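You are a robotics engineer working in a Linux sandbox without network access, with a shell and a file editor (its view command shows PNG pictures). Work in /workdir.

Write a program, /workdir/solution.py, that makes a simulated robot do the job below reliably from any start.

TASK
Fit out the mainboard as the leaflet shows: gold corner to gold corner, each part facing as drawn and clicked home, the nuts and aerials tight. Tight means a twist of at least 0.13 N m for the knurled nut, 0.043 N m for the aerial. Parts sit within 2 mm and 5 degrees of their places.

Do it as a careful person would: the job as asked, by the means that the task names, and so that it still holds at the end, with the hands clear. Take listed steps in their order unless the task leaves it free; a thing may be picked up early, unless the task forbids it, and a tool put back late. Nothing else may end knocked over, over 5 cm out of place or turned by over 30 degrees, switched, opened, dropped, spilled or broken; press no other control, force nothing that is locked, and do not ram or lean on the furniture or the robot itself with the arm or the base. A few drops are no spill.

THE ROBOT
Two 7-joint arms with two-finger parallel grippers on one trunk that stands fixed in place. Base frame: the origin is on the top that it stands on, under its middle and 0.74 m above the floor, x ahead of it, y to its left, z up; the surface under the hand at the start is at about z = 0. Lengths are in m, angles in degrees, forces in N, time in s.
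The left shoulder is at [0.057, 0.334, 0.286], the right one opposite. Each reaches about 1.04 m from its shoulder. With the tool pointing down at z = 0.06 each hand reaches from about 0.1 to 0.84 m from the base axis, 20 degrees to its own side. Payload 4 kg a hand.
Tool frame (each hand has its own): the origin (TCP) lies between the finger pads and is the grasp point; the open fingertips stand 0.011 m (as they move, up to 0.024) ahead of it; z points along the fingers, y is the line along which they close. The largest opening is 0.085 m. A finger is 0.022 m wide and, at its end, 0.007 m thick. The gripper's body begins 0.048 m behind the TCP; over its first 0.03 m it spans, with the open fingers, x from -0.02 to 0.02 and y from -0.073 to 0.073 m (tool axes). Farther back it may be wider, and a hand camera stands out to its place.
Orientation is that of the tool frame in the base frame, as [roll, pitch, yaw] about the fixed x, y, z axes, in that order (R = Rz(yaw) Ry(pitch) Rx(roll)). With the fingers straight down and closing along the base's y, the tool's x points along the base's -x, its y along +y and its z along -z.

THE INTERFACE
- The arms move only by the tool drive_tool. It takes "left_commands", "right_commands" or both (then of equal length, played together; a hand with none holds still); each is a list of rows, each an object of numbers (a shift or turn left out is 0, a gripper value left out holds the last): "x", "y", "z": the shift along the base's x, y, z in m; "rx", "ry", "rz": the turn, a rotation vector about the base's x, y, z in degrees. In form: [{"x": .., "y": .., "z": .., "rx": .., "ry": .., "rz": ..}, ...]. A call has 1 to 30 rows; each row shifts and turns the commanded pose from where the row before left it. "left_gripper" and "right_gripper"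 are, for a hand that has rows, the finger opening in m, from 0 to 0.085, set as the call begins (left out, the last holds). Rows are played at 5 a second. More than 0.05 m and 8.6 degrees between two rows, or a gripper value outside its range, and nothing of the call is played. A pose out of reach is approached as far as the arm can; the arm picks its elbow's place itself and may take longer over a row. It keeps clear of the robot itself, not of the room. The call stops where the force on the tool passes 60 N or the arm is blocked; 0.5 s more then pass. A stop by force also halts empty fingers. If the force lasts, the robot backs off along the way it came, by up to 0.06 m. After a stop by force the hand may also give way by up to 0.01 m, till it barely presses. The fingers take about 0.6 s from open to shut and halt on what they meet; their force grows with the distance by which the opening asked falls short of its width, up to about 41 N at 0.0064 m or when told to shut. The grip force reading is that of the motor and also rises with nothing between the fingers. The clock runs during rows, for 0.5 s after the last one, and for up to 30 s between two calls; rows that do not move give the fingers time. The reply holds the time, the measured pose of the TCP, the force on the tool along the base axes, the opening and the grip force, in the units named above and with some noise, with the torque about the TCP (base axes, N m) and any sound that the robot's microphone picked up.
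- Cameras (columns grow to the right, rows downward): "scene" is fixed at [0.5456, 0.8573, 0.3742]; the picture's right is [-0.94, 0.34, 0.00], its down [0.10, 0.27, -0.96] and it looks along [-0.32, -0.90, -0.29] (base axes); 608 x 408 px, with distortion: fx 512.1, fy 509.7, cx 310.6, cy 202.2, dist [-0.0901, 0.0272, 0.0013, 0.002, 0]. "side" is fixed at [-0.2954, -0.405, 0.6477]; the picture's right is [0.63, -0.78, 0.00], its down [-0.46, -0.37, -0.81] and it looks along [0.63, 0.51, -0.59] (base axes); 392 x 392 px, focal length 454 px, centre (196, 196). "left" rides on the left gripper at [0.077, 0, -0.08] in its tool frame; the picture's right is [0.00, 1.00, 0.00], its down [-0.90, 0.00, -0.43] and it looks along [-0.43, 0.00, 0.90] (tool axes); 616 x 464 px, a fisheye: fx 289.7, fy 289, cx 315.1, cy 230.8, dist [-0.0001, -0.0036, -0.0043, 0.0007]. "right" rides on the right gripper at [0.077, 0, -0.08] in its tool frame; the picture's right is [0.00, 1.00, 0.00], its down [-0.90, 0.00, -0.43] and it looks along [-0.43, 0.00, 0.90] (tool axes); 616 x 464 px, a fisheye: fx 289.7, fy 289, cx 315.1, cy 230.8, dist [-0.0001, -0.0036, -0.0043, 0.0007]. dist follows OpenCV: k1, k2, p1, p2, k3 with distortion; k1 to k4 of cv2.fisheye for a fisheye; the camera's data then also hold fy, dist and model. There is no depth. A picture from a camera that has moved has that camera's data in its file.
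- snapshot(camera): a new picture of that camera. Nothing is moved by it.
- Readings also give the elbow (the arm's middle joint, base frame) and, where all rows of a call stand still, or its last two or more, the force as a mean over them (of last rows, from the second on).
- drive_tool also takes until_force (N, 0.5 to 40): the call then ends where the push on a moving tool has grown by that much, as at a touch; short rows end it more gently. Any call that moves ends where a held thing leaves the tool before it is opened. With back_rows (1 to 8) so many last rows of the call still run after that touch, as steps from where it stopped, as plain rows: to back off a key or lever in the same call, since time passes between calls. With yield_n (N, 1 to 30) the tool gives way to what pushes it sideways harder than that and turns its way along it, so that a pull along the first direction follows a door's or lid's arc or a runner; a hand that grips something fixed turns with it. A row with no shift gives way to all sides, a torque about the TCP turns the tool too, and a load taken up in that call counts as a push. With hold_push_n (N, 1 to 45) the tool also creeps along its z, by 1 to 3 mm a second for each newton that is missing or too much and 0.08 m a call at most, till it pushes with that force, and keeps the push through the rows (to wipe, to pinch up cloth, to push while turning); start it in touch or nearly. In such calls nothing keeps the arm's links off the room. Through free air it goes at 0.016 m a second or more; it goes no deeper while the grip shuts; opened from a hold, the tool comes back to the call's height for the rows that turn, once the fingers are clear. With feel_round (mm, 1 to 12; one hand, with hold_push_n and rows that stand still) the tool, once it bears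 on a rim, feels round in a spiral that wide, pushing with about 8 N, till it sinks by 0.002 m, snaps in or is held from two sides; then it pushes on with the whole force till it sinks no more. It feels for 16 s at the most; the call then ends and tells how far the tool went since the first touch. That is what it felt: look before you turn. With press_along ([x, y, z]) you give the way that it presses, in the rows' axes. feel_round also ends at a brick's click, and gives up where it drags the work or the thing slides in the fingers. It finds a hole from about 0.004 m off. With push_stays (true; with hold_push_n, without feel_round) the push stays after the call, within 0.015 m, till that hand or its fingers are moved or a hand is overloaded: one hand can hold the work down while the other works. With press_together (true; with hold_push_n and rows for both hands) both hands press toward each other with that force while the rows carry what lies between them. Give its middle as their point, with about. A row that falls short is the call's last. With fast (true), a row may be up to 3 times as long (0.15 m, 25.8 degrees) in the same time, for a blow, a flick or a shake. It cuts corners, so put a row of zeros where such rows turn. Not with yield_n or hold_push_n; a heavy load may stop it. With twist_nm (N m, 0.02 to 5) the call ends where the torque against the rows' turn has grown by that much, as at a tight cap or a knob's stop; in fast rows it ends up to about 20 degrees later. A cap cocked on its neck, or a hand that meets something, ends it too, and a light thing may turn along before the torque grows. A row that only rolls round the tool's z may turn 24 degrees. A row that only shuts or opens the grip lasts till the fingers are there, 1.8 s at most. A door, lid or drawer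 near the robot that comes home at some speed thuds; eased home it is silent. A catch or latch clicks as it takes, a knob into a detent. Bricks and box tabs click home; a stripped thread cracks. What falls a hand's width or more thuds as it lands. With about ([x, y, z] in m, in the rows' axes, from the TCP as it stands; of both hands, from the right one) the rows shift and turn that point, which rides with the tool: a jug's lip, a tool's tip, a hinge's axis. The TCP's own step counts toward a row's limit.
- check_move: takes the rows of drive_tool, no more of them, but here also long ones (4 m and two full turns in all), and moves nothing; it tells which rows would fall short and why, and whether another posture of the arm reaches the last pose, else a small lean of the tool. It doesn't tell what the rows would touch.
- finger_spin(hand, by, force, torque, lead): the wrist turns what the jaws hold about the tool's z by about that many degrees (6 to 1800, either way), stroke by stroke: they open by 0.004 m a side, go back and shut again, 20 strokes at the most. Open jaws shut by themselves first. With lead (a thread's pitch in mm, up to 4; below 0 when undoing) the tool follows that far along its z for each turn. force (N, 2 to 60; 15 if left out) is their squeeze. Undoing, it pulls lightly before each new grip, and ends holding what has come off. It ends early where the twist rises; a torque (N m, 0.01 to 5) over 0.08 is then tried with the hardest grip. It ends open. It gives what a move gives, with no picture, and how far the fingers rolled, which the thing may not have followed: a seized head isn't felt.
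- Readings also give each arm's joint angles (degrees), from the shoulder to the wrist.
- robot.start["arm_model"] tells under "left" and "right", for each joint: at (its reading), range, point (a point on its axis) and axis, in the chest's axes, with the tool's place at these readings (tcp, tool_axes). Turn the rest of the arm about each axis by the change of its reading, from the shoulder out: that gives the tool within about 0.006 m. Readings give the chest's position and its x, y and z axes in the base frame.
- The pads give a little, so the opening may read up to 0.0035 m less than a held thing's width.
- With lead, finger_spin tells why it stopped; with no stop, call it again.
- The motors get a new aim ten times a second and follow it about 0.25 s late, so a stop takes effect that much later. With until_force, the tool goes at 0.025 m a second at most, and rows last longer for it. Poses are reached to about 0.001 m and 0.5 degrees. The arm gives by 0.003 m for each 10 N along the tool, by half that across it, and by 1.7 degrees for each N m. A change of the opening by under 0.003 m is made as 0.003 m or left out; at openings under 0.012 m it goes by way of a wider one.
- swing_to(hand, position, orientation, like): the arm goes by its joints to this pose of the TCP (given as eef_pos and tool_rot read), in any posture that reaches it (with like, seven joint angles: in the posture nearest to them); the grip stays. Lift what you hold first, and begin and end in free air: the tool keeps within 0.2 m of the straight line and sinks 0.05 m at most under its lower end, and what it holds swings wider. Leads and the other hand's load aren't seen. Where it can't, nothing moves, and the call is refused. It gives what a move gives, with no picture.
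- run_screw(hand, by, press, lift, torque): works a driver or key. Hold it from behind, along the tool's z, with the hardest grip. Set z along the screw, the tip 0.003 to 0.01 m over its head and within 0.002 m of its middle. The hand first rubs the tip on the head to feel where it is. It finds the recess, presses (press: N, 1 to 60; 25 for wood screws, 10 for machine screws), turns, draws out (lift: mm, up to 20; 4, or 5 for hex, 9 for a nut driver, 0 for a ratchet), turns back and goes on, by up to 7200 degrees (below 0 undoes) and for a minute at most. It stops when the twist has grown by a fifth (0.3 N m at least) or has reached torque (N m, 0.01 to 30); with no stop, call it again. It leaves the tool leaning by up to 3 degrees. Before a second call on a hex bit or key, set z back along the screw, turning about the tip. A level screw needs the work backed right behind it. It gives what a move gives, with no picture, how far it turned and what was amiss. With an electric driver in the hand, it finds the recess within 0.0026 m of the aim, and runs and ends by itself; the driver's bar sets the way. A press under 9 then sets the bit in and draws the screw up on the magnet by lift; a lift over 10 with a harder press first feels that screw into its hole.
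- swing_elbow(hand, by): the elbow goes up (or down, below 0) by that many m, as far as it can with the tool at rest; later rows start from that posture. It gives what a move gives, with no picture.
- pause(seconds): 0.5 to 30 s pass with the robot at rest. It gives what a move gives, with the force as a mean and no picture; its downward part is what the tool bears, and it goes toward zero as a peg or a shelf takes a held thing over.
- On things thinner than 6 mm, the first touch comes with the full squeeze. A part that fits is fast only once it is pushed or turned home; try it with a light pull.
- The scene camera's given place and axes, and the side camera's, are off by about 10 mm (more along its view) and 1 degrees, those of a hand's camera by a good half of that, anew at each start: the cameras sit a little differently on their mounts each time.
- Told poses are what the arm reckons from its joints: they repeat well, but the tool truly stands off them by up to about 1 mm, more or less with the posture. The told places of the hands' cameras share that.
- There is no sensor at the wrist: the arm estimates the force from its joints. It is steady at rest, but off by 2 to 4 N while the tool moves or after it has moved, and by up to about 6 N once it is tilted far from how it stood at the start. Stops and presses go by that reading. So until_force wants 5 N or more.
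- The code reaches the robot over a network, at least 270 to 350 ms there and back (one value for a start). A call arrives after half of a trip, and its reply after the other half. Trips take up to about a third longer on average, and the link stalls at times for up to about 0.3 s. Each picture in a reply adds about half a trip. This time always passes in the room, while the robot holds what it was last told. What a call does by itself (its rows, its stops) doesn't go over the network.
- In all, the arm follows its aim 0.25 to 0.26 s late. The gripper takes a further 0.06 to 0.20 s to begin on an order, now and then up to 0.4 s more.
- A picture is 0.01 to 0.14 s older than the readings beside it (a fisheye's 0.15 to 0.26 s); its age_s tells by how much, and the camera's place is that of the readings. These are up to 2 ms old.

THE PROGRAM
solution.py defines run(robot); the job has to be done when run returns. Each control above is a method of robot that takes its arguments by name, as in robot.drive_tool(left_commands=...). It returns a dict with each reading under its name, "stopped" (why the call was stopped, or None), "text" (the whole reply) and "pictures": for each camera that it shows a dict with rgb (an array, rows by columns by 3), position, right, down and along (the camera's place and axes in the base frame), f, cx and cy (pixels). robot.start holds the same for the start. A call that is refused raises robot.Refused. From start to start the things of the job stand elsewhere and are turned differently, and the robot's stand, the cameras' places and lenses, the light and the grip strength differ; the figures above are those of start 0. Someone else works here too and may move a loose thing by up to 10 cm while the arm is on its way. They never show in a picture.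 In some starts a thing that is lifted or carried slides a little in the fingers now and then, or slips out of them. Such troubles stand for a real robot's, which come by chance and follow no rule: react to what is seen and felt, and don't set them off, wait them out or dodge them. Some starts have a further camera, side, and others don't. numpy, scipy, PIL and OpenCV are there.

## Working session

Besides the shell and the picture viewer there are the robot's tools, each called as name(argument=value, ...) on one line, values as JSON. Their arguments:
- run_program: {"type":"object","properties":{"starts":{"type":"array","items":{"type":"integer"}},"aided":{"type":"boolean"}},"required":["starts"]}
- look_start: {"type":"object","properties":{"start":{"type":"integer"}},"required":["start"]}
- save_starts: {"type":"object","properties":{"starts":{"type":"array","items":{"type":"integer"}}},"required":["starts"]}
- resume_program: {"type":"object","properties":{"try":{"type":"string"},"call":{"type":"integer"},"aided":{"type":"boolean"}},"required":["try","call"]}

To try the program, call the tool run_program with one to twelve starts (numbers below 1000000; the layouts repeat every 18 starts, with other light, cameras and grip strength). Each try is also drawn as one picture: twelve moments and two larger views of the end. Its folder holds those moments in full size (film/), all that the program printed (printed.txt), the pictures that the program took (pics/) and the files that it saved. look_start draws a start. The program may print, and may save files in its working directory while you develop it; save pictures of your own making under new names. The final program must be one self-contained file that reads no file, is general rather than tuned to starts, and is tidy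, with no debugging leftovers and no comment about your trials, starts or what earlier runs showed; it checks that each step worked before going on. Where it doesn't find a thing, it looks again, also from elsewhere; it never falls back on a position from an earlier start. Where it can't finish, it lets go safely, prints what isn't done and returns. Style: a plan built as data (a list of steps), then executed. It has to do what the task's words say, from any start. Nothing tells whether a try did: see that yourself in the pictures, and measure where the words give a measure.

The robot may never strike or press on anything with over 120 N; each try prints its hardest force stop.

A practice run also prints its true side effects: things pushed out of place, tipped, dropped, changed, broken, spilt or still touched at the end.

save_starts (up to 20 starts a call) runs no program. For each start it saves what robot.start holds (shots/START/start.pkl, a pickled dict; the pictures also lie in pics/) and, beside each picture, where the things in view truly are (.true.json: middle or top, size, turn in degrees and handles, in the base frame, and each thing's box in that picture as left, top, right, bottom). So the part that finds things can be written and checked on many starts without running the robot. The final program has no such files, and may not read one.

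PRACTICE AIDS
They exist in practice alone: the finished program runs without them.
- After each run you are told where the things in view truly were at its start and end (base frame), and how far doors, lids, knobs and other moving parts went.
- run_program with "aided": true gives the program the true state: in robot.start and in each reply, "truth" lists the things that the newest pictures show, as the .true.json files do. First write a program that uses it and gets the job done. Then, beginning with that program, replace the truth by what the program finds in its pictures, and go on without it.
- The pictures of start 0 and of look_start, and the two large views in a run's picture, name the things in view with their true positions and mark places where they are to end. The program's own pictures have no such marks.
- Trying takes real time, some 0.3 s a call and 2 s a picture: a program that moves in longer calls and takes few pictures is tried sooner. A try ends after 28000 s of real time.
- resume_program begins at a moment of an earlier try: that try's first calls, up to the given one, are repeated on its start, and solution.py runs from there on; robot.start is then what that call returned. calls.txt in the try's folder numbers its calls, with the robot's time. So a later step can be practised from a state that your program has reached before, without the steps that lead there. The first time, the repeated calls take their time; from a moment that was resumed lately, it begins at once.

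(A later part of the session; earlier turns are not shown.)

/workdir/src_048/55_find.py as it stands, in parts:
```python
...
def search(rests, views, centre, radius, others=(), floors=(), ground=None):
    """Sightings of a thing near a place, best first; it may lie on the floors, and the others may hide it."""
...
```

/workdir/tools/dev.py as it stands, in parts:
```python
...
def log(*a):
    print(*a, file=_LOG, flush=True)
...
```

View /workdir/runs/049_start227/film.png

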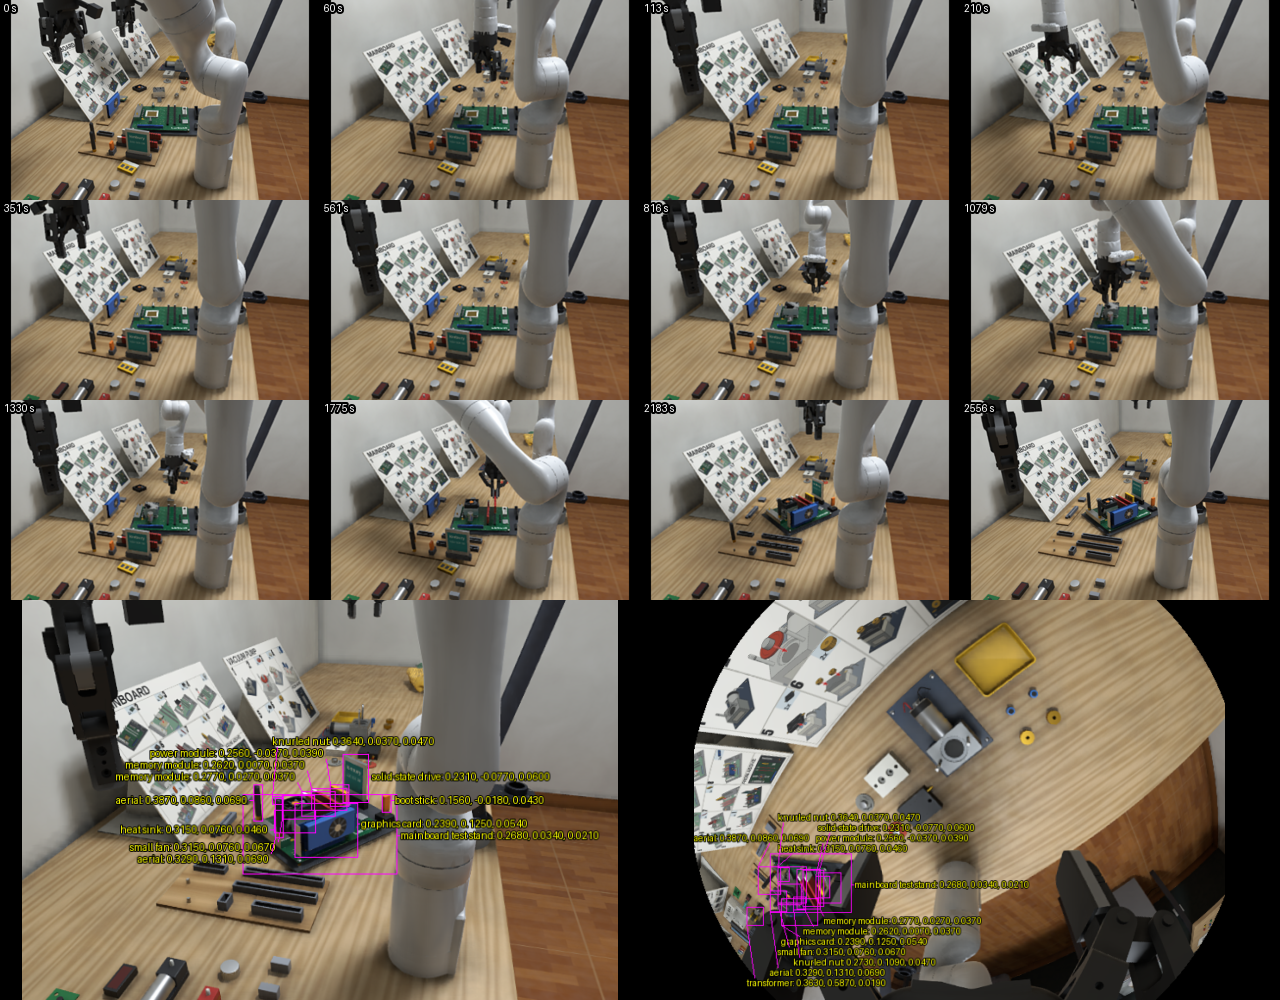

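```bash
cd /workdir; sed -n 845,885p runs/049_start227/log.txt | grep -v '^  look' | cut -c1-420; echo ......; awk '/STEP Step\(kind=.aerial/{n++} n==2' runs/049_start234/log.txt | grep -v '^  look' | sed -n 16,42p | cut -c1-420
```

```text
BOARD v110 s0.50 [-0.43 -0.66  0.31 -0.01 -0.09  0.18]
    2136 drive l n2  p[345.  114.3 124.7] q[ 27  23 -14 118   9  40 -58] Fz-2.8 w12.0 
    2138 drive l n2  p[346.1 114.7 125. ] q[ 26  23 -14 118   9  40 -57] Fz-3.2 w12.0 
    2139 drive l n2  p[345.4 114.8 125.1] q[ 27  23 -14 118   9  40 -58] Fz-3.5 w12.0 
FIT held 0.36 [0.36 0.3  0.31 0.25 0.26 0.27 0.23] d[-0.01  0.01  0.12 -0.04 -0.16 -0.  ] aerial v111 s0.36 at [345.2 114.7  89.8]
BOARD v111 s0.51 [ 0.16  0.46  0.1  -0.02 -0.09  0.03]
    2142 drive l n2  p[345.5 114.6 116.8] q[ 26  24 -14 118   9  39 -57] Fz-2.8 w12.0 
    2143 drive l n2  p[345.4 114.5 116.9] q[ 27  24 -14 119  10  39 -58] Fz-3.5 w12.0 
    2145 drive l n12 {'until_force': 6} p[345.9 113.9 110.4] q[ 27  25 -13 119  10  38 -58] Fz-3.9 w12.0 stopped in row 6 (left hand): UF
GAP 5.5 (0.5)
    2161 finge l n0 {'by': 1080, 'force': 15, 'torque': 0.06, 'lead': 1.0} p[344.5 108.6 115.8] q[ 32  23  -8 119   5  37 -73] Fz-3.8 w0.0 heard: thud, thud|fingers rolled: 41.0|strokes: 1|stopped: the grip shut on nothing
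GAP 10.9
TROUBLE it does not get tight
    2163 drive l n1 {'left_gripper': 0.022} p[345.4 106.9 116.2] q[ 32  23  -8 119   5  37 -73] Fz-6.2 w21.6 
    2165 drive l n5  p[343.1 108.4 166.6] q[ 31  17  -8 115   4  46 -72] Fz-4.0 w22.1 
    2167 drive l n5  p[343.  109.  329.7] q[ 30   7  -9  95   1  77 -69] Fz-3.3 w22.1 
    2176 swing l n0  p[223.2  72.5 330.3] q[ 55   0  -2 103   0  77  92] Fz-3.5 w22.1 
    2178 drive l n1 {'left_gripper': 0.085} p[223.3  72.5 330.1] q[ 55   0  -2 103   0  77  92] Fz-3.4 w84.8 
    2180 drive l n5  p[222.2  73.2 221.9] q[ 54   6  -3 117   0  57  92] Fz-3.7 w84.8 
    2184 drive l n4  p[221.9  73.5 329.8] q[ 53   0  -4 102   0  78  93] Fz-4.1 w84.8 
    2190 swing l n0  p[248.9  72.7 329.4] q[ 79   1  26 102   0  78 -23] Fz-2.1 w84.8 
    2192 drive l n5  p[248.6  72.7 222. ] q[ 76   8  25 116  -4  57 -19] Fz-4.5 w84.8 
BOARD v112 s0.11 [-0.25 -1.02 -0.15  0.    0.    0.03]
BOARD v112 s0.52 [ 0.02  0.03 -0.06 -0.02 -0.01 -0.02]
    2198 drive l n4  p[248.3  73.  330.6] q[ 76   1  23 101   0  78 -23] Fz-3.4 w84.8 
    2201 swing l n0  p[245.1  28.7 329.7] q[ 48  22 -22  80  12 100   9] Fz-5.1 w84.8 
    2204 drive l n5  p[243.7  29.1 187.5] q[ 49  30 -21  96  14  76   5] Fz-3.4 w84.8 
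AGAIN 114 5
    2208 drive l n5  p[243.9  28.7 329.3] q[ 48  22 -22  80  11  99  10] Fz-4.0 w84.8 
    2213 swing l n0  p[226.3  75.8 329.6] q[ 76  -1  20 103   0  78 -82] Fz-4.5 w84.8 
    2215 drive l n5  p[226.9  75.9 194.9] q[ 73   8  18 121  -3  51 -77] Fz-3.1 w84.8 
AGAIN 115 7
    2219 drive l n5  p[226.9  76.2 330.3] q[ 73  -1  16 103   0  78 -81] Fz-3.8 w84.8 
    2225 swing l n0  p[300.1 560.4 359.8] q[-4  2 42 95 -1 83  6] Fz-4.3 w84.8 
    2230 swing r n0  p[226.2  83.8 329.9] q[ 52  20 -23  79   8  82 -88] Fz-1.9 w19.9 
    2232 drive r n1 {'right_gripper': 0.085} p[226.6  83.6 329.8] q[ 52  20 -23  79   8  82 -88] Fz-1.9 w84.8 
......
    2390 drive l n6  p[417.9 363.1 106.7] q[  0  24   6 120  -4  36  38] Fz-0.5 w12.2 
CARRY 22 [0] [10.99 10.99 10.99 10.99 13.3  14.28]
    2396 drive l n22  p[258.5 155.6 153. ] q[ 47   8   7 132  -2  40 -37] Fz1.1 w12.2 
FIT held 0.35 [0.35 0.32 0.32 0.26 0.25 0.26 0.21] d[-0.06 -0.03 -0.93 -0.12 -0.14 -0.  ] aerial v122 s0.35 at [257.8 155.8 118.8]
BOARD v122 s0.44 [ 1.13 -0.34  1.96 -0.    0.03 -0.29]
    2399 drive l n2  p[258.5 152.7 124.7] q[ 48  12   6 134  -2  33 -37] Fz0.6 w12.2 
    2400 drive l n2  p[257.9 151.5 126.5] q[ 48  12   6 134  -2  34 -37] Fz0.3 w12.2 
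    2402 drive l n2  p[258.9 153.8 125.4] q[ 47  12   6 134  -2  34 -36] Fz-0.1 w12.2 
    2403 drive l n2  p[258.3 152.7 125.4] q[ 48  12   6 134  -1  33 -37] Fz-0.3 w12.2 
FIT held 0.35 [0.35 0.32 0.32 0.26 0.26 0.27 0.26] d[ 0.05 -0.03 -0.31 -0.08  0.09 -0.  ] aerial v123 s0.35 at [258.6 152.8  91.8]
BOARD v123 s0.48 [ 0.26  0.47 -0.02  0.01  0.07  0.06]
    2406 drive l n2  p[258.2 152.1 118.2] q[ 47  14   6 134  -2  32 -37] Fz-0.2 w12.2 
    2407 drive l n2  p[259.  151.9 117.3] q[ 47  14   6 134  -2  32 -37] Fz0.1 w12.2 
    2408 drive l n2  p[258.5 153.1 117.2] q[ 47  14   6 134  -2  32 -37] Fz-0.2 w12.2 
    2410 drive l n2  p[258.7 152.6 117.4] q[ 47  14   6 134  -2  32 -37] Fz-0.2 w12.2 
    2412 drive l n12 {'until_force': 6} p[259.1 152.7 111.2] q[ 46  15   6 135  -3  31 -35] Fz-0.1 w12.2 stopped in row 6 (left hand): UF
GAP 5.7 (0.5)
    2436 finge l n0 {'by': 1080, 'force': 15, 'torque': 0.06, 'lead': 1.0} p[259.3 153.  109.8] q[  2  24 -50 133  31  36  37] Fz0.3 w0.0 fingers rolled: 290.0|strokes: 2|stopped: the grip shut on nothing
GAP 4.3
TROUBLE it does not get tight
    2437 drive l n1 {'left_gripper': 0.022} p[259.3 153.  109.8] q[  2  24 -50 133  31  36  37] Fz0.2 w22.1 
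    2439 drive l n5  p[259.7 152.5 159.5] q[ -8  17 -59 128  20  45  48] Fz-0.7 w22.1 
    2441 drive l n3  p[259.4 152.6 209.6] q[-19   9 -66 123  10  55  60] Fz-1.3 w22.1 
    2444 swing l n0  p[175.9  42.1 223.6] q[ 31  10 -42 115   8  58 103] Fz-0.2 w22.1 
    2446 drive l n1 {'left_gripper': 0.085} p[175.9  42.3 223.5] q[ 31  10 -42 116   8  58 103] Fz-0.2 w84.8 
    2447 drive l n3  p[175.9  42.4 224. ] q[ 30   9 -42 116   7  57 104] Fz0.3 w84.8 
    2451 drive l n4  p[175.3  41.7 330.1] q[ 26   2 -42 101   1  77 111] Fz1.5 w84.8 
```

```bash
cd /workdir; cat > tools/scr.py <<'E'
import re,glob,sys
kind=sys.argv[1]
for d in sorted(sum((glob.glob('runs/'+g) for g in sys.argv[2].split(',')),[])):
    try: L=open(d+'/log.txt').read().split('\n')
    except: continue
    on=False; out=''
    for l in L:
        if l.startswith('STEP'):
            on=kind in l
            if on: out+=' ||'
        if not on: continue
        if l.startswith('GAP'): out+=' '+l[4:].split(' ')[0]
        if 'feel_round' in l: out+=' f'
        m=re.search(r'fingers rolled: ([\d.]+)\|strokes: (\d+)',l)
        if m: out+=f" [{float(m[1]):.0f}/{m[2]}{'T' if 'rose to' in l else 'N' if 'nothing' in l else ''}{'!' if 'heard' in l else ''}]"
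    print(d[5:8],d.split('start')[1],out)
E
python3 tools/scr.py aerial '04[5-9]_*' | cut -c1-230; sed -n '/2145 drive l n12/,/2161 finge/p' runs/049_start227/log.txt >/dev/null; grep -n "finger_spin" runs/049_start227/calls.txt | head -12
```

```text
045 200  || 1.6 [910/6] 0.9 [136/3T] 0.5 [2/2T] 0.5 || 1.5 [820/6] -1.4 [245/4T] -2.2 [2/2T] -2.4
045 201  || 0.5 [990/7] -0.7 [71/3T] -1.3 [1/2T] -1.4 || 6.5 0.7 [890/6] -0.5 [144/3T] -1.5 [2/2T] -1.8
045 202  || 1.9 [1000/6] 0.2 [71/3T] -0.9 [2/2T] -1.0 || 6.2 7.1 f 1.4 [1010/7] 1.6 [42/2T] 1.1 [2/2T] 0.9
045 203  || 1.7 [1020/6] 1.2 [42/2T] 1.3 [2/2T] 1.1 || -0.2 [990/6] -1.4 [72/3T] -1.8 [2/2T] -2.1
045 204  || 1.6 [990/6] 0.2 [72/3T] -0.2 [2/2T] -0.3 || 1.5 [820/6] 0.7 [235/4T] -0.1 [2/2T] -0.3
045 205  || 2.4 [990/6] 0.2 [71/3T] 0.2 [2/2T] 0.0 || 2.9 [960/6] 0.3 [96/3T] 0.1 [2/2T] -0.1
046 206  || 1.1 [900/6] -0.5 [145/3T] -0.8 [2/2T] -0.9 || 2.1 [1000/7] 1.1 [72/3T] 0.8 [2/2T] 0.6
046 207  || 6.2 f 0.3 [990/6] -1.7 [71/3T] -2.7 [2/2T] -2.7 || 0.9 [990/6] -1.4 [71/3T] -1.0 [2/2T] -1.2
046 208  || 1.4 [890/6] -0.5 [143/3T] -0.7 [2/2T] -0.9 || 1.6 [820/6] 0.3 [245/4T] -0.7 [2/2T] -1.0
046 209  || 1.3 [990/6] 0.0 [72/3T] 0.2 [2/2T] 0.1 || 1.1 [990/6] -1.0 [72/3T] -1.5 [1/2T] -1.6
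046 210  || 6.5 6.4 f 0.4 [990/7] -0.8 [74/3T] -0.8 [2/2T] -0.9 || 0.9 [1010/6] -0.8 [42/2T] -0.6 [2/2T] -0.7
046 211  || 0.9 [820/6] -1.5 [245/4T] -2.6 [2/2T] -2.8 -1.7 [2/2T] -1.9 [3/2T] -2.1 -1.7 [1/2T] -1.7 [2/2T] -1.8 || 1.6 [830/6] 0.3 [245/4T] -0.1 [2/2T] -0.2
047 212  || 1.7 [990/7] -0.9 [72/3T] -1.3 [1/2T] -1.6 || 1.6 [830/6] -0.4 [219/4T] -1.0 [1/2T] -1.1
047 213  || 3.1 [850/6] 1.2 [219/4T] 0.0 [1/2T] -0.2 || 2.2 [1030/6] -0.2 [32/2T] -0.4 [2/2T] -0.6
047 214  || 1.7 [990/6] -0.3 [71/3T] -0.6 [1/2T] -0.7 || 1.4 [820/6] 0.0 [245/4T] -1.0 [1/2T] -1.2
047 215  || 1.8 [1020/6] 0.2 [42/2T] 0.2 [2/2T] -0.0 || 6.4 7.3 f 1.2 [840/6] 1.7 [219/4T] 2.3 [2/2T] 2.3
047 216  || 1.1 [830/6] -1.7 [219/4T] -2.2 [2/2T] -2.3 || 1.9 [860/6] -0.3 [193/4T] -1.3 [2/2T] -1.5
047 217  || 2.0 [850/6] 0.8 [219/4T] 0.5 [2/2T] 0.4 || 1.9 [980/6] 0.1 [71/3T] 0.0 [2/2T] 0.0
049 224  || 1.8 [900/6] -0.6 [144/3T] -1.3 [1/2T] -1.5 || 2.2 [820/6] 1.2 [245/4T] 0.8 [2/2T] 0.6
049 225  || 0.1 [870/6] -0.8 [194/4T] -0.8 [1/2T] -0.8 || 6.1 0.4 [960/6] -0.0 [95/3T] -0.7 [2/2T] -0.6
049 226  || 6.8 6.8 f 1.0 [890/6] -1.8 [181/4T] -2.5 [2/2T] -2.6 || 1.3 [810/6] -2.8 [245/4T] -4.0 [2/2T] -4.2
049 227  || 5.5 [41/1N!] 10.9 1.4 [890/6] -0.3 [32/2T] -0.3 [2/2T] -0.1 || 1.8 [1030/6] -0.4 [32/2T] -0.2 [2/2T] -0.3
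049 228  || 1.5 [870/6] -0.5 [194/4T] -0.8 [2/2T] -1.1 || 1.4 [890/6] 0.9 [144/3T] 0.7 [1/2T] 0.5
049 234  || 2.4 [830/6] 1.5 [219/4T] 1.0 [2/2T] 0.8 || 5.7 [290/2N] 4.3 2.5 [860/6] 1.1 [194/4T] 0.7 [2/2T] 0.7
417:417 953.8 s finger_spin
418:418 1023.9 s finger_spin
419:419 1063.3 s finger_spin
420:420 1074.4 s finger_spin
586:586 1480.5 s finger_spin
587:587 1550.9 s finger_spin
588:588 1600.1 s finger_spin
589:589 1611.5 s finger_spin
889:889 2161.4 s finger_spin
961:961 2369.4 s finger_spin
962:962 2391.7 s finger_spin
963:963 2403.1 s finger_spin
```

```bash
cd /workdir; python3 tools/scr.py 'knurled nut' '04[5-9]_*' | sed -E 's/\[[0-9]+\/[0-9]+\] [-0-9. ]*(\[[0-9]+\/[0-9]+T\] [-0-9. ]*)+/S /g' | cut -c5-100 | paste - - | column -t -s$'\t'; for k in 'heat sink' processor fan; do echo == $k; python3 tools/scr.py "$k" '04[5-9]_*' | cut -c9-60 | tr -d '|' | tr '\n' ';'; echo; done
```

```text
== heat sink
  -0.1;  0.4;  0.1;  1.7;  0.8;  -0.4;  0.5;  -0.6;  -0.1;  -0.4;  1.3;  -0.3;  0.2;  -0.3;  -0.7;  1.2;  -0.3;  0.2;  0.2;  -0.5;  -0.1;  -0.2;  0.6;  1.7;
== processor
  -0.2;  0.4;  -0.6;  -0.5;  0.5;  -1.1;  -1.4;  -1.0;  -0.5;  0.3;  -0.5 0.3;  -0.6;  -0.2 -0.2;  -0.6 -0.5;  -1.6;  -0.7;  -0.2;  -0.9;  -0.5;  -0.8;  -0.8;  -0.5 -0.4 0.8 -0.5;  -0.5;  -1.5;
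== fan
  1.7 0.5;  1.0 -0.5;  1.6 0.3;  0.9 -0.5;  1.7 0.6;  0.9 -0.7;  1.6 0.3;  1.5 0.2;  1.9 0.3;  1.2 -0.4;  1.6 -0.1;  1.3 0.2;  0.8 -0.4;  1.7 0.6;  1.8 0.2;  1.7 0.5;  1.4 0.2;  1.3 0.1;  2.0 0.6;  1.3 0.2;  1.7 0.4;  1.8 0.3;  1.6 0.2;  1.7 0.4;bash: column: command not found
```

```bash
cd /workdir; awk '/STEP Step\(kind=.drive/,/STEP Step\(kind=.boot/' runs/049_start228/log.txt | grep -E '^GAP|^FIT|^BOARD|^PICK|TROUBLE|feel_round|^FOUND' | sed -E 's/^ +[0-9]+ drive . n5 .*feel_round.: ([0-9]).*w([0-9.]+) the .* touch: (\[[^]]*\]).*/  feel\1 w\2 \3/' | cut -c1-140 | head -44; echo; awk '/STEP Step\(kind=.power/,/STEP Step\(kind=.graph/' runs/049_start234/log.txt | grep -E '^GAP|^FIT|^BOARD|^PICK|TROUBLE|feel_round|^FOUND' | sed -E 's/^ +[0-9]+ drive . n5 .*feel_round.: ([0-9]).*w([0-9.]+) the .* touch: (\[[^]]*\]).*/  feel\1 w\2 \3/' | cut -c1-140 | head -56
```

```text
PICK drive 2.1 1.4 right 23 [0.22 0.16 0.1 ] [-0.  0. -1.] fit
FIT hover drive v106 s0.52 at [217.1 154.7  55.6]
FIT held 0.39 [0.39 0.35 0.38 0.36 0.3  0.31 0.31] d[ 0.02 -0.03 -0.11 -0.02  0.01  0.04] drive v107 s0.39 at [ 307.9 -222.6  118.2]
BOARD v107 s0.50 [-0.2   0.59 -2.04 -0.03 -0.05 -0.24]
FIT held 0.39 [0.39 0.34 0.38 0.37 0.31 0.3  0.3 ] d[-0.   -0.   -0.1  -0.04 -0.01  0.01] drive v108 s0.39 at [ 308.4 -222.4   88.4]
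BOARD v108 s0.50 [-0.34 -0.43 -0.31 -0.08  0.02  0.09]
GAP 18.2 (0.6)
  feel4 w7.2 [-0.0037, -0.0029, -0.0061]
GAP 11.9
FIT held 0.35 [0.35 0.33 0.33 0.32 0.29 0.28 0.29] d[-0.07 -0.1  -0.91 -0.15  0.35 -0.05] drive v109 s0.35 at [ 307.7 -222.   116.7]
BOARD v109 s0.49 [ 0.13 -0.08 -0.58 -0.06 -0.03 -0.04]
FIT held 0.38 [0.38 0.34 0.33 0.34 0.31 0.31 0.31] d[ 0.07 -0.05 -0.22 -0.37  0.14 -0.09] drive v110 s0.38 at [ 309.1 -221.3   87.4]
BOARD v110 s0.48 [-0.03 -0.1   0.79 -0.06  0.02  0.05]
GAP 14.2 (0.5)
  feel4 w7.6 [-0.0006, -0.0059, -0.0034]
GAP 10.8
FIT held 0.37 [0.35 0.37 0.31 0.36 0.3  0.29 0.29] d[ 0.06 -0.2  -3.49  0.07 -0.01 -0.12] drive v111 s0.40 at [ 306.7 -221.4  119.9]
BOARD v111 s0.50 [-0.06 -0.25 -0.62 -0.05 -0.01 -0.11]
FIT held 0.41 [0.41 0.35 0.38 0.37 0.4  0.39 0.35] d[ 0.04  0.01  0.06 -0.18 -0.11  0.02] drive v112 s0.41 at [ 306.4 -222.    87.6]
BOARD v112 s0.49 [-0.16  0.4   0.18 -0.06  0.08  0.09]
GAP 15.1 (0.4)
  feel4 w6.8 [-0.0107, -0.001, -0.0058]
GAP 9.2
TROUBLE it does not go home
FIT held 0.32 [0.32 0.29 0.28 0.28 0.31 0.31 0.29] d[-0.01 -0.1  -0.18  0.19  0.02  0.01] drive v113 s0.32 at [216.4 157.6 105.8]
  feel3 w6.8 [-0.0045, 0.0019, -0.0164]
GAP 8.8
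  feel6 w7.2 [-0.0008, -0.0058, -0.0015]
GAP 7.1
BOARD v114 s0.56 [ 1.02  0.08  1.1   0.06 -0.04  0.12]
PICK drive 2.8 2.1 right 23 [0.22 0.16 0.11] [-0.24 -0.   -0.97] fit
FIT hover drive v116 s0.18 at [213.2 157.9  63.1]
TROUBLE it is no longer where it was
BOARD v117 s0.56 [-0.11  0.11  0.05  0.06 -0.05 -0.01]
FOUND drive 9s at [224.7 162.5  64.2]
PICK drive 3.1 2.4 right 23 [0.21 0.17 0.11] [ 0.1  -0.06 -0.99] fit
FIT hover drive v125 s0.45 at [224.2 163.1  64.2]
FIT held 0.53 [0.53 0.5  0.45 0.42 0.42 0.42 0.44] d[-0.05 -0.11 -1.1  -0.13  0.02 -0.07] drive v126 s0.53 at [ 307.8 -222.   118.1]
BOARD v126 s0.51 [-0.43 -0.52 -0.6  -0.    0.03  0.09]
FIT held 0.55 [0.55 0.44 0.49 0.46 0.42 0.43 0.39] d[ 0.06 -0.03  0.32  0.01  0.41 -0.03] drive v127 s0.55 at [ 309.1 -222.7   88.5]
BOARD v127 s0.46 [ 0.07  0.11 -0.61 -0.03 -0.04 -0.06]
GAP 1.8 (0.6)
GAP 0.4
BOARD v128 s0.47 [-0.44  0.25  0.5   0.    0.07 -0.15]

PICK power module 5.9 0.3 left 67 [0.38 0.17 0.02] [-0.  0. -1.] pass
FIT hover power module v80 s0.53 at [382.7 176.9   6.3]
FIT held 0.47 [0.47 0.45 0.27 0.11 0.1  0.08 0.09] d[-1.82  0.2  -0.28 -0.08  0.94 -0.04] power module v82 s0.49 at [ 408.6 -142.3   61. ]
FIT taker [ 0.74 -1.01  0.09] power module v81 s0.53 at [ 409.3 -143.3   61.1]
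FIT held 0.30 [0.26 0.2  0.26 0.3  0.3  0.29 0.24] d[-0.03  0.23  8.99 -0.04  0.13  0.13] power module v83 s0.33 at [228.2 -19.5  84.1]
BOARD v83 s0.52 [-0.36 -0.02 -2.11 -0.07  0.11  0.19]
FIT held 0.34 [0.34 0.32 0.29 0.22 0.2  0.2  0.17] d[ 0.01  0.07 -0.21  0.03  0.16 -0.02] power module v84 s0.34 at [228.8 -19.1  62.7]
BOARD v84 s0.52 [-0.1   0.13  0.06 -0.03  0.09  0.05]
GAP 2.9 (0.3)
GAP -5.6
  feel4 w9.9 [-0.0024, -0.0009, 0.0011]
GAP -4.6
FIT held 0.33 [0.33 0.3  0.29 0.28 0.25 0.26 0.21] d[ 0.05  0.06  0.32  0.    0.11 -0.01] power module v85 s0.33 at [229.6 -19.4  90.3]
BOARD v85 s0.53 [-0.23 -2.82 -0.32 -0.02  0.01 -0.86]
FIT held 0.35 [0.35 0.32 0.3  0.22 0.22 0.22 0.2 ] d[ 0.04  0.    0.22  0.    0.09 -0.06] power module v86 s0.35 at [225.8 -18.6  62.5]
BOARD v86 s0.51 [ 0.19 -0.17  0.23 -0.02  0.06  0.03]
GAP -5.1 (0.5)
GAP -6.1
  feel4 w9.9 [-0.0077, 0.0003, 0.0003]
GAP -5.8
FIT held 0.37 [0.37 0.36 0.31 0.29 0.28 0.27 0.21] d[-0.04  0.02 -0.71  0.01  0.01 -0.04] power module v87 s0.37 at [224.5 -19.6  91.3]
BOARD v87 s0.53 [ 0.88 -1.44 -0.12 -0.01 -0.   -0.78]
FIT held 0.35 [0.35 0.3  0.31 0.24 0.22 0.21 0.21] d[ 0.04  0.01 -0.09  0.01  0.1  -0.05] power module v88 s0.35 at [221.5 -20.7  62.7]
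BOARD v88 s0.53 [-0.01  0.32  0.15  0.03  0.06  0.09]
GAP -5.7 (0.4)
GAP -5.7
  feel4 w9.9 [-0.0059, 0.0001, 0.0012]
GAP -4.4
TROUBLE it does not go home
FIT held 0.31 [0.31 0.3  0.24 0.23 0.15 0.15 0.12] d[-0.01  0.03 -0.48 -0.04  0.01  0.05] power module v89 s0.31 at [376.4 -95.8  70. ]
BOARD v90 s0.59 [-0.21 -0.03 -0.43  0.11  0.08 -0.01]
PICK power module 0.1 0.0 right 26 [ 0.38 -0.1   0.04] [-0.  0. -1.] fit
FIT hover power module v92 s0.43 at [376.2 -95.   14.7]
FIT held 0.24 [0.24 0.23 0.23 0.18 0.18 0.17 0.16] d[-0.07  0.04 -0.69  0.05 -0.04  0.01] power module v93 s0.24 at [222.9 -21.7  90.3]
TROUBLE it is not to be seen in the fingers as it should be
FIT held 0.33 [0.29 0.33 0.26 0.24 0.21 0.19 0.17] d[-0.07  0.12 -3.09  0.04  0.03  0.13] power module v94 s0.36 at [376.7 -95.5  71.8]
BOARD v95 s0.59 [0.12 0.04 0.05 0.04 0.02 0.01]
PICK power module 0.1 0.0 right 26 [ 0.38 -0.1   0.04] [-0.  0. -1.] fit
FIT hover power module v97 s0.63 at [377.1 -96.7  18. ]
FIT held 0.62 [0.62 0.47 0.55 0.44 0.41 0.39 0.35] d[ 0.14  0.26 -0.24  0.01  0.04  0.3 ] power module v98 s0.62 at [222.4 -20.4  90.1]
BOARD v98 s0.59 [-0.45  0.17  0.27  0.04 -0.05 -0.08]
FIT held 0.64 [0.64 0.6  0.56 0.43 0.37 0.37 0.33] d[ 0.07  0.01 -0.09  0.06  0.05  0.08] power module v99 s0.64 at [223.2 -20.4  62.9]
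BOARD v99 s0.56 [ 0.    0.13  0.01 -0.03 -0.01 -0.  ]
GAP 4.7 (0.4)
GAP -2.0
BOARD v100 s0.56 [-0.15 -0.38 -0.1   0.02 -0.03  0.01]
FIT home [ 0.38 -0.12 -1.16 -0.4  -0.59  0.54] power module v100 s0.77 at [223.  -20.4  39.1]
```

```bash
cd /workdir && wc -l src/*.py && cat src/90_job.py
```

```text
   100 src/10_geom.py
    84 src/20_kin.py
   191 src/30_shape.py
    91 src/40_things.py
   137 src/45_kinds.py
   250 src/50_see.py
   196 src/55_find.py
   158 src/60_rig.py
   329 src/70_bench.py
   304 src/80_plan.py
   415 src/90_job.py
  2255 total


# ---------------------------------------------------------------- the job

Step = namedtuple("Step", "kind seat action amount")

# In the leaflet's order: the kind of part, its seat on the board (mm), and how it goes home, with what
# force (N) or twist (N m).
PLAN = [
    Step("processor", (-62, 16, 22), "lay", 8),
    Step("heat sink", (-62, 16, 28), "lay", 8),
    Step("knurled nut", (-62, -42, 33), "screw", 0.18),
    Step("knurled nut", (-62, 74, 33), "screw", 0.18),
    Step("fan", (-62, 16, 60), "click", 22),
    Step("memory module", (0, 12, 20), "click", 30),
    Step("memory module", (25, 12, 20), "click", 30),
    Step("power module", (63, 35, 20), "click", 30),
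    Step("graphics card", (-53.4, -79.45, 20), "click", 30),
    Step("drive", (110, 40, 10), "click", 30),
    Step("boot stick", (110, -55, 22), "click", 25),
    Step("aerial", (-114, -12, 33.6), "screw", 0.06),
    Step("aerial", (-114, 62, 33.6), "screw", 0.06),
]

# Things that are easy to tell are looked for first; once known, they cannot be mistaken for the others.
SEARCH_ORDER = ("graphics card", "processor", "heat sink", "fan", "power module", "aerial", "memory module",
                "boot stick", "drive", "knurled nut")
ATTEMPTS = 14
HOVER = 0.05
IN_THE_FINGERS = 0.24
BETWEEN_ARMS = (1.5, 1.5, 1.5, 1, 1, 1)
MISCHANCES = (Trouble, ValueError, IndexError, cv2.error)


@dataclass
class Hold:
    """A part in a hand: the grip as last measured, the tool's pose then, and the aim (to fit, pass or move it)."""
    hand: str
    part: Part
    grip: Grip
    tool: np.ndarray
    aim: str


def clamped(tool, place, grip):
    """The grip that jaws get when they shut at a tool pose: they centre and square the part."""
    offset = pose_twist(inv(tool) @ place @ grip.pose) * [1, 0, 1, 0, 1, 0]
    return Grip(grip.pose @ inv(twist_pose(offset)), grip.width)


def slippages(before, now):
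    """How a part may have slid in the fingers (tool axes): downward, at any time between two poses of the tool."""
    first, last = (unit(-tool[2, :3] * [1, 0, 1]) for tool in (before, now))
    downs = [last] if first @ last > 0.96 else [last, unit(first + last), first]
    return [np.zeros(3), -3 * MM * last] + [length * MM * down for down in downs for length in (3, 6, 9, 12, 16)]


class Job:
    def __init__(self, robot):
        self.rig = Rig(robot)
        self.bench = Bench(self.rig, [Part(KINDS[name]) for name in SEARCH_ORDER for step in PLAN if step.kind == name])
        self.planner = Planner(self.bench)
        self.hold = None

    def parts_for(self, step):
        return [part for part in self.bench.parts if part.kind.name == step.kind and part.seat is None]

    def prepare(self):
        """Find the board and the parts. The stick looks alike from both sides; it is stored facing like the memory."""
        self.bench.survey(CHANCE.uniform(0.24, 0.27))
        for part in self.bench.parts * 2:
            if part.pose is None:
                self.bench.find(part)
        stored = {part.kind.name: part for part in self.bench.parts if part.holder}
        if {"boot stick", "memory module"} <= set(stored):
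            stick = stored["boot stick"]
            if stick.pose[:3, 0] @ stored["memory module"].pose[:3, 0] < 0:
                stick.pose = stick.pose @ turn("z", 180)
                stick.holder = Body(stick.holder.shape, stick.holder.pose @ turn("z", 180))

    # ---- the part in the hand

    def held_body(self):
        return Body(self.hold.part.kind.shape, self.rig.pose(self.hold.hand) @ inv(self.hold.grip.pose))

    def holds(self, hand, kind, grip):
        return max(grip.width - 3.5 * MM, (kind.shut + 1.2) * MM) < self.rig.width(hand) < grip.width + 1.7 * MM

    def check_hold(self):
        if not self.holds(self.hold.hand, self.hold.part.kind, self.hold.grip):
            raise Trouble("it is not in the fingers as it should be")

    def carry(self, target):
        """Take the held part to a pose of the tool, gently and low where the arm allows."""
        rig, hold = self.rig, self.hold
        start = rig.pose(hold.hand)
        winding, _ = rig.route(hold.hand, start, rig.joints(hold.hand), target)
        paths = self.planner.low_paths(hold.part, hold.grip, start, target, winding)
        high_path = over_the_top(start, target, winding, **PACE)
        path = next((path for path in paths if rig.can_follow(hold.hand, path)), high_path)
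        trace("carry", len(path), [k for k, other in enumerate(paths) if other is path], np.array([pose[2, 3] for pose in path[::4]]) * 100)
        rig.follow(hold.hand, path)
        self.check_hold()

    def measure_grip(self, *other_views):
        """Take a view, and see in it and in any from the other hand how far the part has slid in the fingers."""
        self.check_hold()
        hold, view = self.hold, self.rig.look(self.hold.hand)
        shape, pose = self.held_body()
        frame, options = view.tool @ shift(z=0.015), []
        for slide in slippages(hold.tool, view.tool):
            slack = np.hypot([0.5, 0.2, 0.5, 0.3, 0.8, 0.3], np.r_[1.4 * np.abs(view.tool[2, :3]), 0, 0, 0])
            fit = refine(Body(shape, shift(*view.tool[:3, :3] @ slide) @ pose), [view], slack, (), (4, 2), frame)
            scores = [refine(Body(shape, fit.pose), [other], BETWEEN_ARMS, [view.fingers]).score
                      for other in other_views]
            options.append((np.mean([fit.score, *scores]) - 0.03 * slide.any(), fit))
        score, fit = max(options, key=lambda option: option[0])
        trace("fit", f"held {score:.2f} {np.array([o[0] for o in options])[:7]} d{pose_twist(inv(frame) @ fit.pose @ inv(pose) @ frame) * np.repeat([1000, 57.3], 3)}", self.hold.part.kind, fit, view)
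        if score < IN_THE_FINGERS:
            raise Trouble("it is not to be seen in the fingers as it should be")
        hold.grip, hold.tool = Grip(inv(fit.pose) @ view.tool, hold.grip.width), view.tool
        return view

    def let_go(self, hand, opening, back=0.05):
        """Open the fingers and draw them back."""
        self.rig.grip(hand, max(opening, self.rig.width(hand)))
        self.rig.move(hand, self.rig.pose(hand) @ shift(z=-back), step=0.015)

    def close_on(self, way, kind):
        """Go in along the fingers to a grip on a part and shut them; gives the grip that they got."""
        rig, hand = self.rig, way.hand
        rig.settle(hand, way.pose @ shift(z=-0.032))
        rig.move(hand, way.pose, until_force=8)
        for depth in kind.depths if apart(rig.pose(hand), way.pose)[0] < 3 * MM else ():
            rig.settle(hand, way.pose @ shift_mm(z=depth))
            grip = clamped(rig.pose(hand), way.place, way.grip)
            rig.grip(hand, kind.shut * MM)
            if self.holds(hand, kind, grip):
                return grip
            if rig.width(hand) < grip.width:
                break
            rig.grip(hand, way.opening)
        self.planner.shun(way)
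        self.let_go(hand, way.opening)
        raise Trouble("the fingers did not get it")

    def first_reachable(self, hand, options):
        """The first option whose pose the arm gets to as it stands, or else after a change of posture."""
        for check, option in itertools.product((self.rig.can_visit, self.rig.get_ready), options[:8]):
            if check(hand, [option.pose]):
                return option
        raise Trouble("it cannot be taken there with this grip")

    # ---- picking up, passing on, setting down

    def choose(self, step):
        """The best pick that the arm can carry out, of a part gone astray if any; the hand is brought over it."""
        seat, parts = shift_mm(*step.seat), self.parts_for(step)
        for part in parts:
            if part.pose is None:
                self.bench.find_again(part)
        found = [part for part in parts if part.pose is not None]
        astray = [part for part in found if part.was and not part.racked]
        for pick in by_cost(pick for part in astray or found for pick in self.planner.picks(part, seat))[:10]:
            trace("pick", step.kind, f"{pick.cost:.1f} {pick.way.cost:.1f}", pick.way.hand, round(pick.way.opening * 1000), pick.way.pose[:3, 3], pick.way.pose[:3, 2], pick.aim)
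            self.rig.clear_way(pick.way.hand)
            self.planner.shun(pick.way)
            stations = [pick.way.pose, pick.way.pose @ shift(z=-HOVER), *[way.pose for way in [pick.then] if way]]
            if self.rig.get_ready(pick.way.hand, stations, pick.way.opening):
                return pick
        for part in astray or found:
            part.lose(middle_of(part.body))
        raise Trouble("no hand can take it" if found else "it is not to be found")

    def slide(self, pick):
        """Slide a part clear with the shut fingertips: pressed lightly on its top, or set behind it."""
        rig, start, dragging = self.rig, pick.way, pick.aim == "drag"
        pick.part.lose(apply(pick.then.place, pick.part.kind.shape.middle))
        rig.move(start.hand, raised(start.pose, 0.012))
        rig.move(start.hand, raised(start.pose, -0.015 * dragging), step=0.003, until_force=6)
        here = rig.pose(start.hand)
        rows = rows_through([here, *line(here, shift(*(pick.then.place - start.place)[:2, 3]) @ here, step=0.004)])
        rig.drive(start.hand, rows, **{"hold_push_n": 8, "press_along": [0, 0, -1]} if dragging else {"until_force": 7})
        rig.move(start.hand, raised(rig.pose(start.hand), HOVER))

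    def pick_up(self, step):
        _, part, way, aim, _ = pick = self.choose(step)
        rig, hand, spin = self.rig, way.hand, inv(part.pose) @ way.place
        rig.travel(hand, way.pose @ shift(z=-HOVER))
        there = self.bench.follow_part(part, rig.look(hand))
        way = way._replace(place=part.pose @ spin)
        part.lose(middle_of(part.body))
        if not there:
            raise Trouble("it is no longer where it was")
        if aim in ("drag", "push"):
            self.slide(pick._replace(way=way))
            return
        self.hold = Hold(hand, part, self.close_on(way, part.kind), way.pose, aim)
        if not self.in_seat(step):
            rig.move(hand, raised(rig.pose(hand), 0.03), step=0.006)
            self.check_hold()

    def hand_over(self, step):
        rig, hold = self.rig, self.hold
        giver, taker, kind = hold.hand, OTHER[hold.hand], hold.part.kind
        fitting = self.planner.fitting_grips(taker, hold.part, shift_mm(*step.seat))
        spots = self.planner.open_spots(0.03, rig.pose(giver)[:3, 3])
        _, pose, way = self.first_reachable(giver, self.planner.meetings(giver, hold.part, hold.grip, fitting, spots))
        trace("meeting", f"{_:.1f}", way.place[:3, 3], way.pose[:3, 2], pose[:3, 2])
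        hold.grip = Grip(inv(way.place) @ pose, hold.grip.width)
        self.carry(pose)
        stations = [way.pose @ shift(z=-distance) for distance in (0.12, 0.05, 0)]
        if not (rig.get_ready(taker, stations[:1], way.opening) and rig.can_follow(taker, stations)):
            self.planner.shun(way)
            raise Trouble("the hands cannot meet")
        for station in stations[:2]:
            rig.follow(taker, line(rig.pose(taker), station))
        view = rig.look(taker)
        own_view = self.measure_grip(view)
        fit = refine(self.held_body(), [view, own_view], BETWEEN_ARMS, [own_view.fingers])
        trace("fit", f"taker {(middle_of(Body(kind.shape, fit.pose)) - middle_of(self.held_body())) * 1000}", kind, fit, view)
        self.hold = Hold(taker, hold.part, self.close_on(way._replace(place=fit.pose), kind), way.pose, "fit")
        self.let_go(giver, hold.grip.width + TO_LET_GO[0], 0.1)
        rig.clear_way(taker)

    def set_down(self):
        rig, hold = self.rig, self.hold
        ways = self.planner.set_downs(hold.hand, hold.part, hold.grip, rig.pose(hold.hand)[:3, 3])
        way = self.first_reachable(hold.hand, ways)
        self.carry(raised(way.pose, 0.05))
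        with suppress(Trouble):
            self.measure_grip()
        self.check_hold()
        way = way._replace(grip=hold.grip)
        rig.settle(hold.hand, raised(way.pose, 0.03))
        for force in 5, 8:
            if self.gap(way) > 3:
                rig.move(hold.hand, raised(way.pose, -4 * MM), step=0.002, until_force=force)
        for reach in (3, 6) if hold.part.holder and way.place[2, 2] > 0.9 else ():
            if self.gap(way) > 3:
                self.press(way, 8, feel_round=reach)
        hold.part.pose, self.hold = hold.part.kind.levelled(self.held_body().pose), None
        if hold.part.doubtful:
            hold.part.lose(middle_of(hold.part.body))
        self.let_go(hold.hand, way.opening)

    # ---- fitting

    def in_seat(self, step):
        """Whether the held part is already in its seat's mouth."""
        kind, seat = self.hold.part.kind, self.bench.board @ shift_mm(*step.seat)
        offsets = [pose_twist(inv(place) @ self.held_body().pose) for place in kind.alike(seat)]
        return any(np.linalg.norm(offset[:2]) < 2 * MM and offset[2] < (kind.rim - 1) * MM
                   and np.linalg.norm(offset[3:]) < 0.3 for offset in offsets)

    def line_up(self, step, aside):
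        """Bring the held part just over its seat, or aside of it (mm) along the pads; gives the way to go on."""
        rig, hold = self.rig, self.hold
        hand, rim = hold.hand, hold.part.kind.rim * MM
        ways = self.planner.seatings(hand, hold.part, shift_mm(*step.seat), [hold.grip])
        if ways and self.in_seat(step):
            return min(ways, key=lambda way: apart(way.pose, rig.pose(hand))[1])
        way = self.first_reachable(hand, ways)
        seat = inv(self.bench.board) @ way.place
        self.carry(raised(way.pose, rim + 0.04))
        for height in (0.012, 0.004):
            view = self.measure_grip()
            if not self.bench.follow_board([view], [self.held_body()]):
                raise Trouble("the board is no longer where it was")
            grip = Grip(hold.grip.pose @ shift_mm(x=aside), hold.grip.width)
            way = way._replace(place=self.bench.board @ seat, grip=grip)
            rig.settle(hand, raised(way.pose, rim + height))
        return way

    def gap(self, way):
        """How far the held part stands over its seat (mm)."""
        return (self.rig.pose(way.hand)[2, 3] - way.pose[2, 3]) / MM

    def stray(self, way):
        """How far the held part stands beside its seat (mm)."""
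        return np.linalg.norm((self.rig.pose(way.hand) - way.pose)[:2, 3]) / MM

    def heard_snap(self):
        return "snap" in self.rig.reading["text"].partition("heard:")[2]

    def press(self, way, force, **options):
        self.rig.drive(way.hand, [STILL] * (5 if options else 10), hold_push_n=force, press_along=[0, 0, -1], **options)
        trace("gap", round(self.gap(way), 1))
        return self.heard_snap()

    def lower(self, way):
        """Lower the part until it bears; again if that is on the rim and the tool has strayed from its line."""
        rig, rim = self.rig, self.hold.part.kind.rim
        for attempt in range(4):
            if attempt:
                rig.move(way.hand, raised(way.pose, (rim + 3) * MM), step=0.004)
            rig.move(way.hand, raised(way.pose, -9 * MM), step=0.002, until_force=6)
            trace("gap", round(self.gap(way), 1), f"({self.stray(way):.1f})")
            if self.heard_snap() or self.gap(way) < rim - 3.3 or self.stray(way) < 0.6:
                break

    def enter(self, step, way):
        """Lower the part, and feel for the way in if it bears on the rim; tells whether it snapped."""
        self.lower(way)
        if self.heard_snap() or self.gap(way) < self.hold.part.kind.rim - 2:
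            return self.heard_snap()
        return self.press(way, step.amount if step.action == "click" else 10, feel_round=4)

    def lay(self, step, way):
        if self.hold.part.kind.rim < 4:
            self.lower(way)
            return self.gap(way) < 1
        self.enter(step, way)
        return self.gap(way) < 2.5

    def click(self, step, way):
        if self.enter(step, way):
            return True
        if self.stray(way) > 3.5:
            return False
        return self.press(way, step.amount) or self.press(way, step.amount + 5, feel_round=4)

    def screw(self, step, way):
        self.enter(step, way)
        if self.gap(way) > self.hold.part.kind.rim - 1 or self.stray(way) > 7.5:
            return False
        stops = 0
        for _ in range(8):
            text = self.rig.call("finger_spin", hand=way.hand, by=1080, force=15, torque=step.amount, lead=1.0)["text"]
            trace("gap", round(self.gap(way), 1))
            stops = stops + 1 if "rose to the torque" in text else 0
            if stops == 2:
                return True
            if "nothing" in text:
                break
        raise Trouble("it does not get tight")

    def fit(self, step):
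        rig, bench, hold = self.rig, self.bench, self.hold
        for aside in 0, 1.2, -1.2:
            way = self.line_up(step, aside)
            if getattr(self, step.action)(step, way):
                break
            rig.move(hold.hand, raised(rig.pose(hold.hand), 0.025), step=0.005)
        else:
            self.planner.shun(way)
            raise Trouble("it does not go home")
        self.hold, hold.part.seat = None, inv(bench.board) @ way.place
        self.let_go(hold.hand, way.opening)
        views = [rig.look(hold.hand)]
        bench.follow_board(views)
        if (not bench.shows_seated(hold.part, views, CONVINCING)
                and not bench.shows_seated(hold.part, views + bench.look_at(way.place[:3, 3], 2, 0.14), STILL_THERE)):
            hold.part.lose(way.place[:3, 3])
            raise Trouble("it does not sit as it should")

    # ---- going through the steps

    def regroup(self):
        """After a mishap: set down what is still held, get the hands clear, and look at the board again."""
        rig, hold = self.rig, self.hold
        if hold and not self.holds(hold.hand, hold.part.kind, hold.grip):
            hold.part.lose(middle_of(self.held_body()))
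            self.hold = None
            self.let_go(hold.hand, hold.grip.width + TO_LET_GO[0])
        elif hold:
            rig.clear_way(hold.hand)
            self.set_down()
        self.bench.check_board()

    def advance(self, step):
        """Do the next thing that a step needs; tells whether that has finished it."""
        if self.hold is None:
            self.pick_up(step)
        elif self.hold.aim == "pass":
            self.hand_over(step)
        elif self.hold.aim == "move" or self.hold.part.doubtful:
            self.set_down()
        else:
            self.fit(step)
            return True
        return False

    def carry_out(self, step):
        trace("step", step)
        for attempt in range(ATTEMPTS):
            try:
                if not self.bench.overview:
                    self.prepare()
                elif attempt:
                    self.regroup()
                if any(self.advance(step) for _ in range(8)):
                    return True
            except MISCHANCES as trouble:
                print(f"{step.kind}: {trouble}")
                trace("trouble", trouble)
        return False

    def finish(self):
        """Put down what is still held, and take the hands clear."""
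        for _ in range(2):
            if self.hold:
                with suppress(*MISCHANCES):
                    self.regroup()
        for hand in HANDS:
            with suppress(*MISCHANCES):
                self.rig.park(hand)


def run(robot):
    job, undone = Job(robot), list(PLAN)
    while undone and job.carry_out(undone[0]):
        undone.pop(0)
    job.finish()
    print("Not done: " + ", ".join(step.kind for step in undone) if undone else "All parts are fitted.")
```

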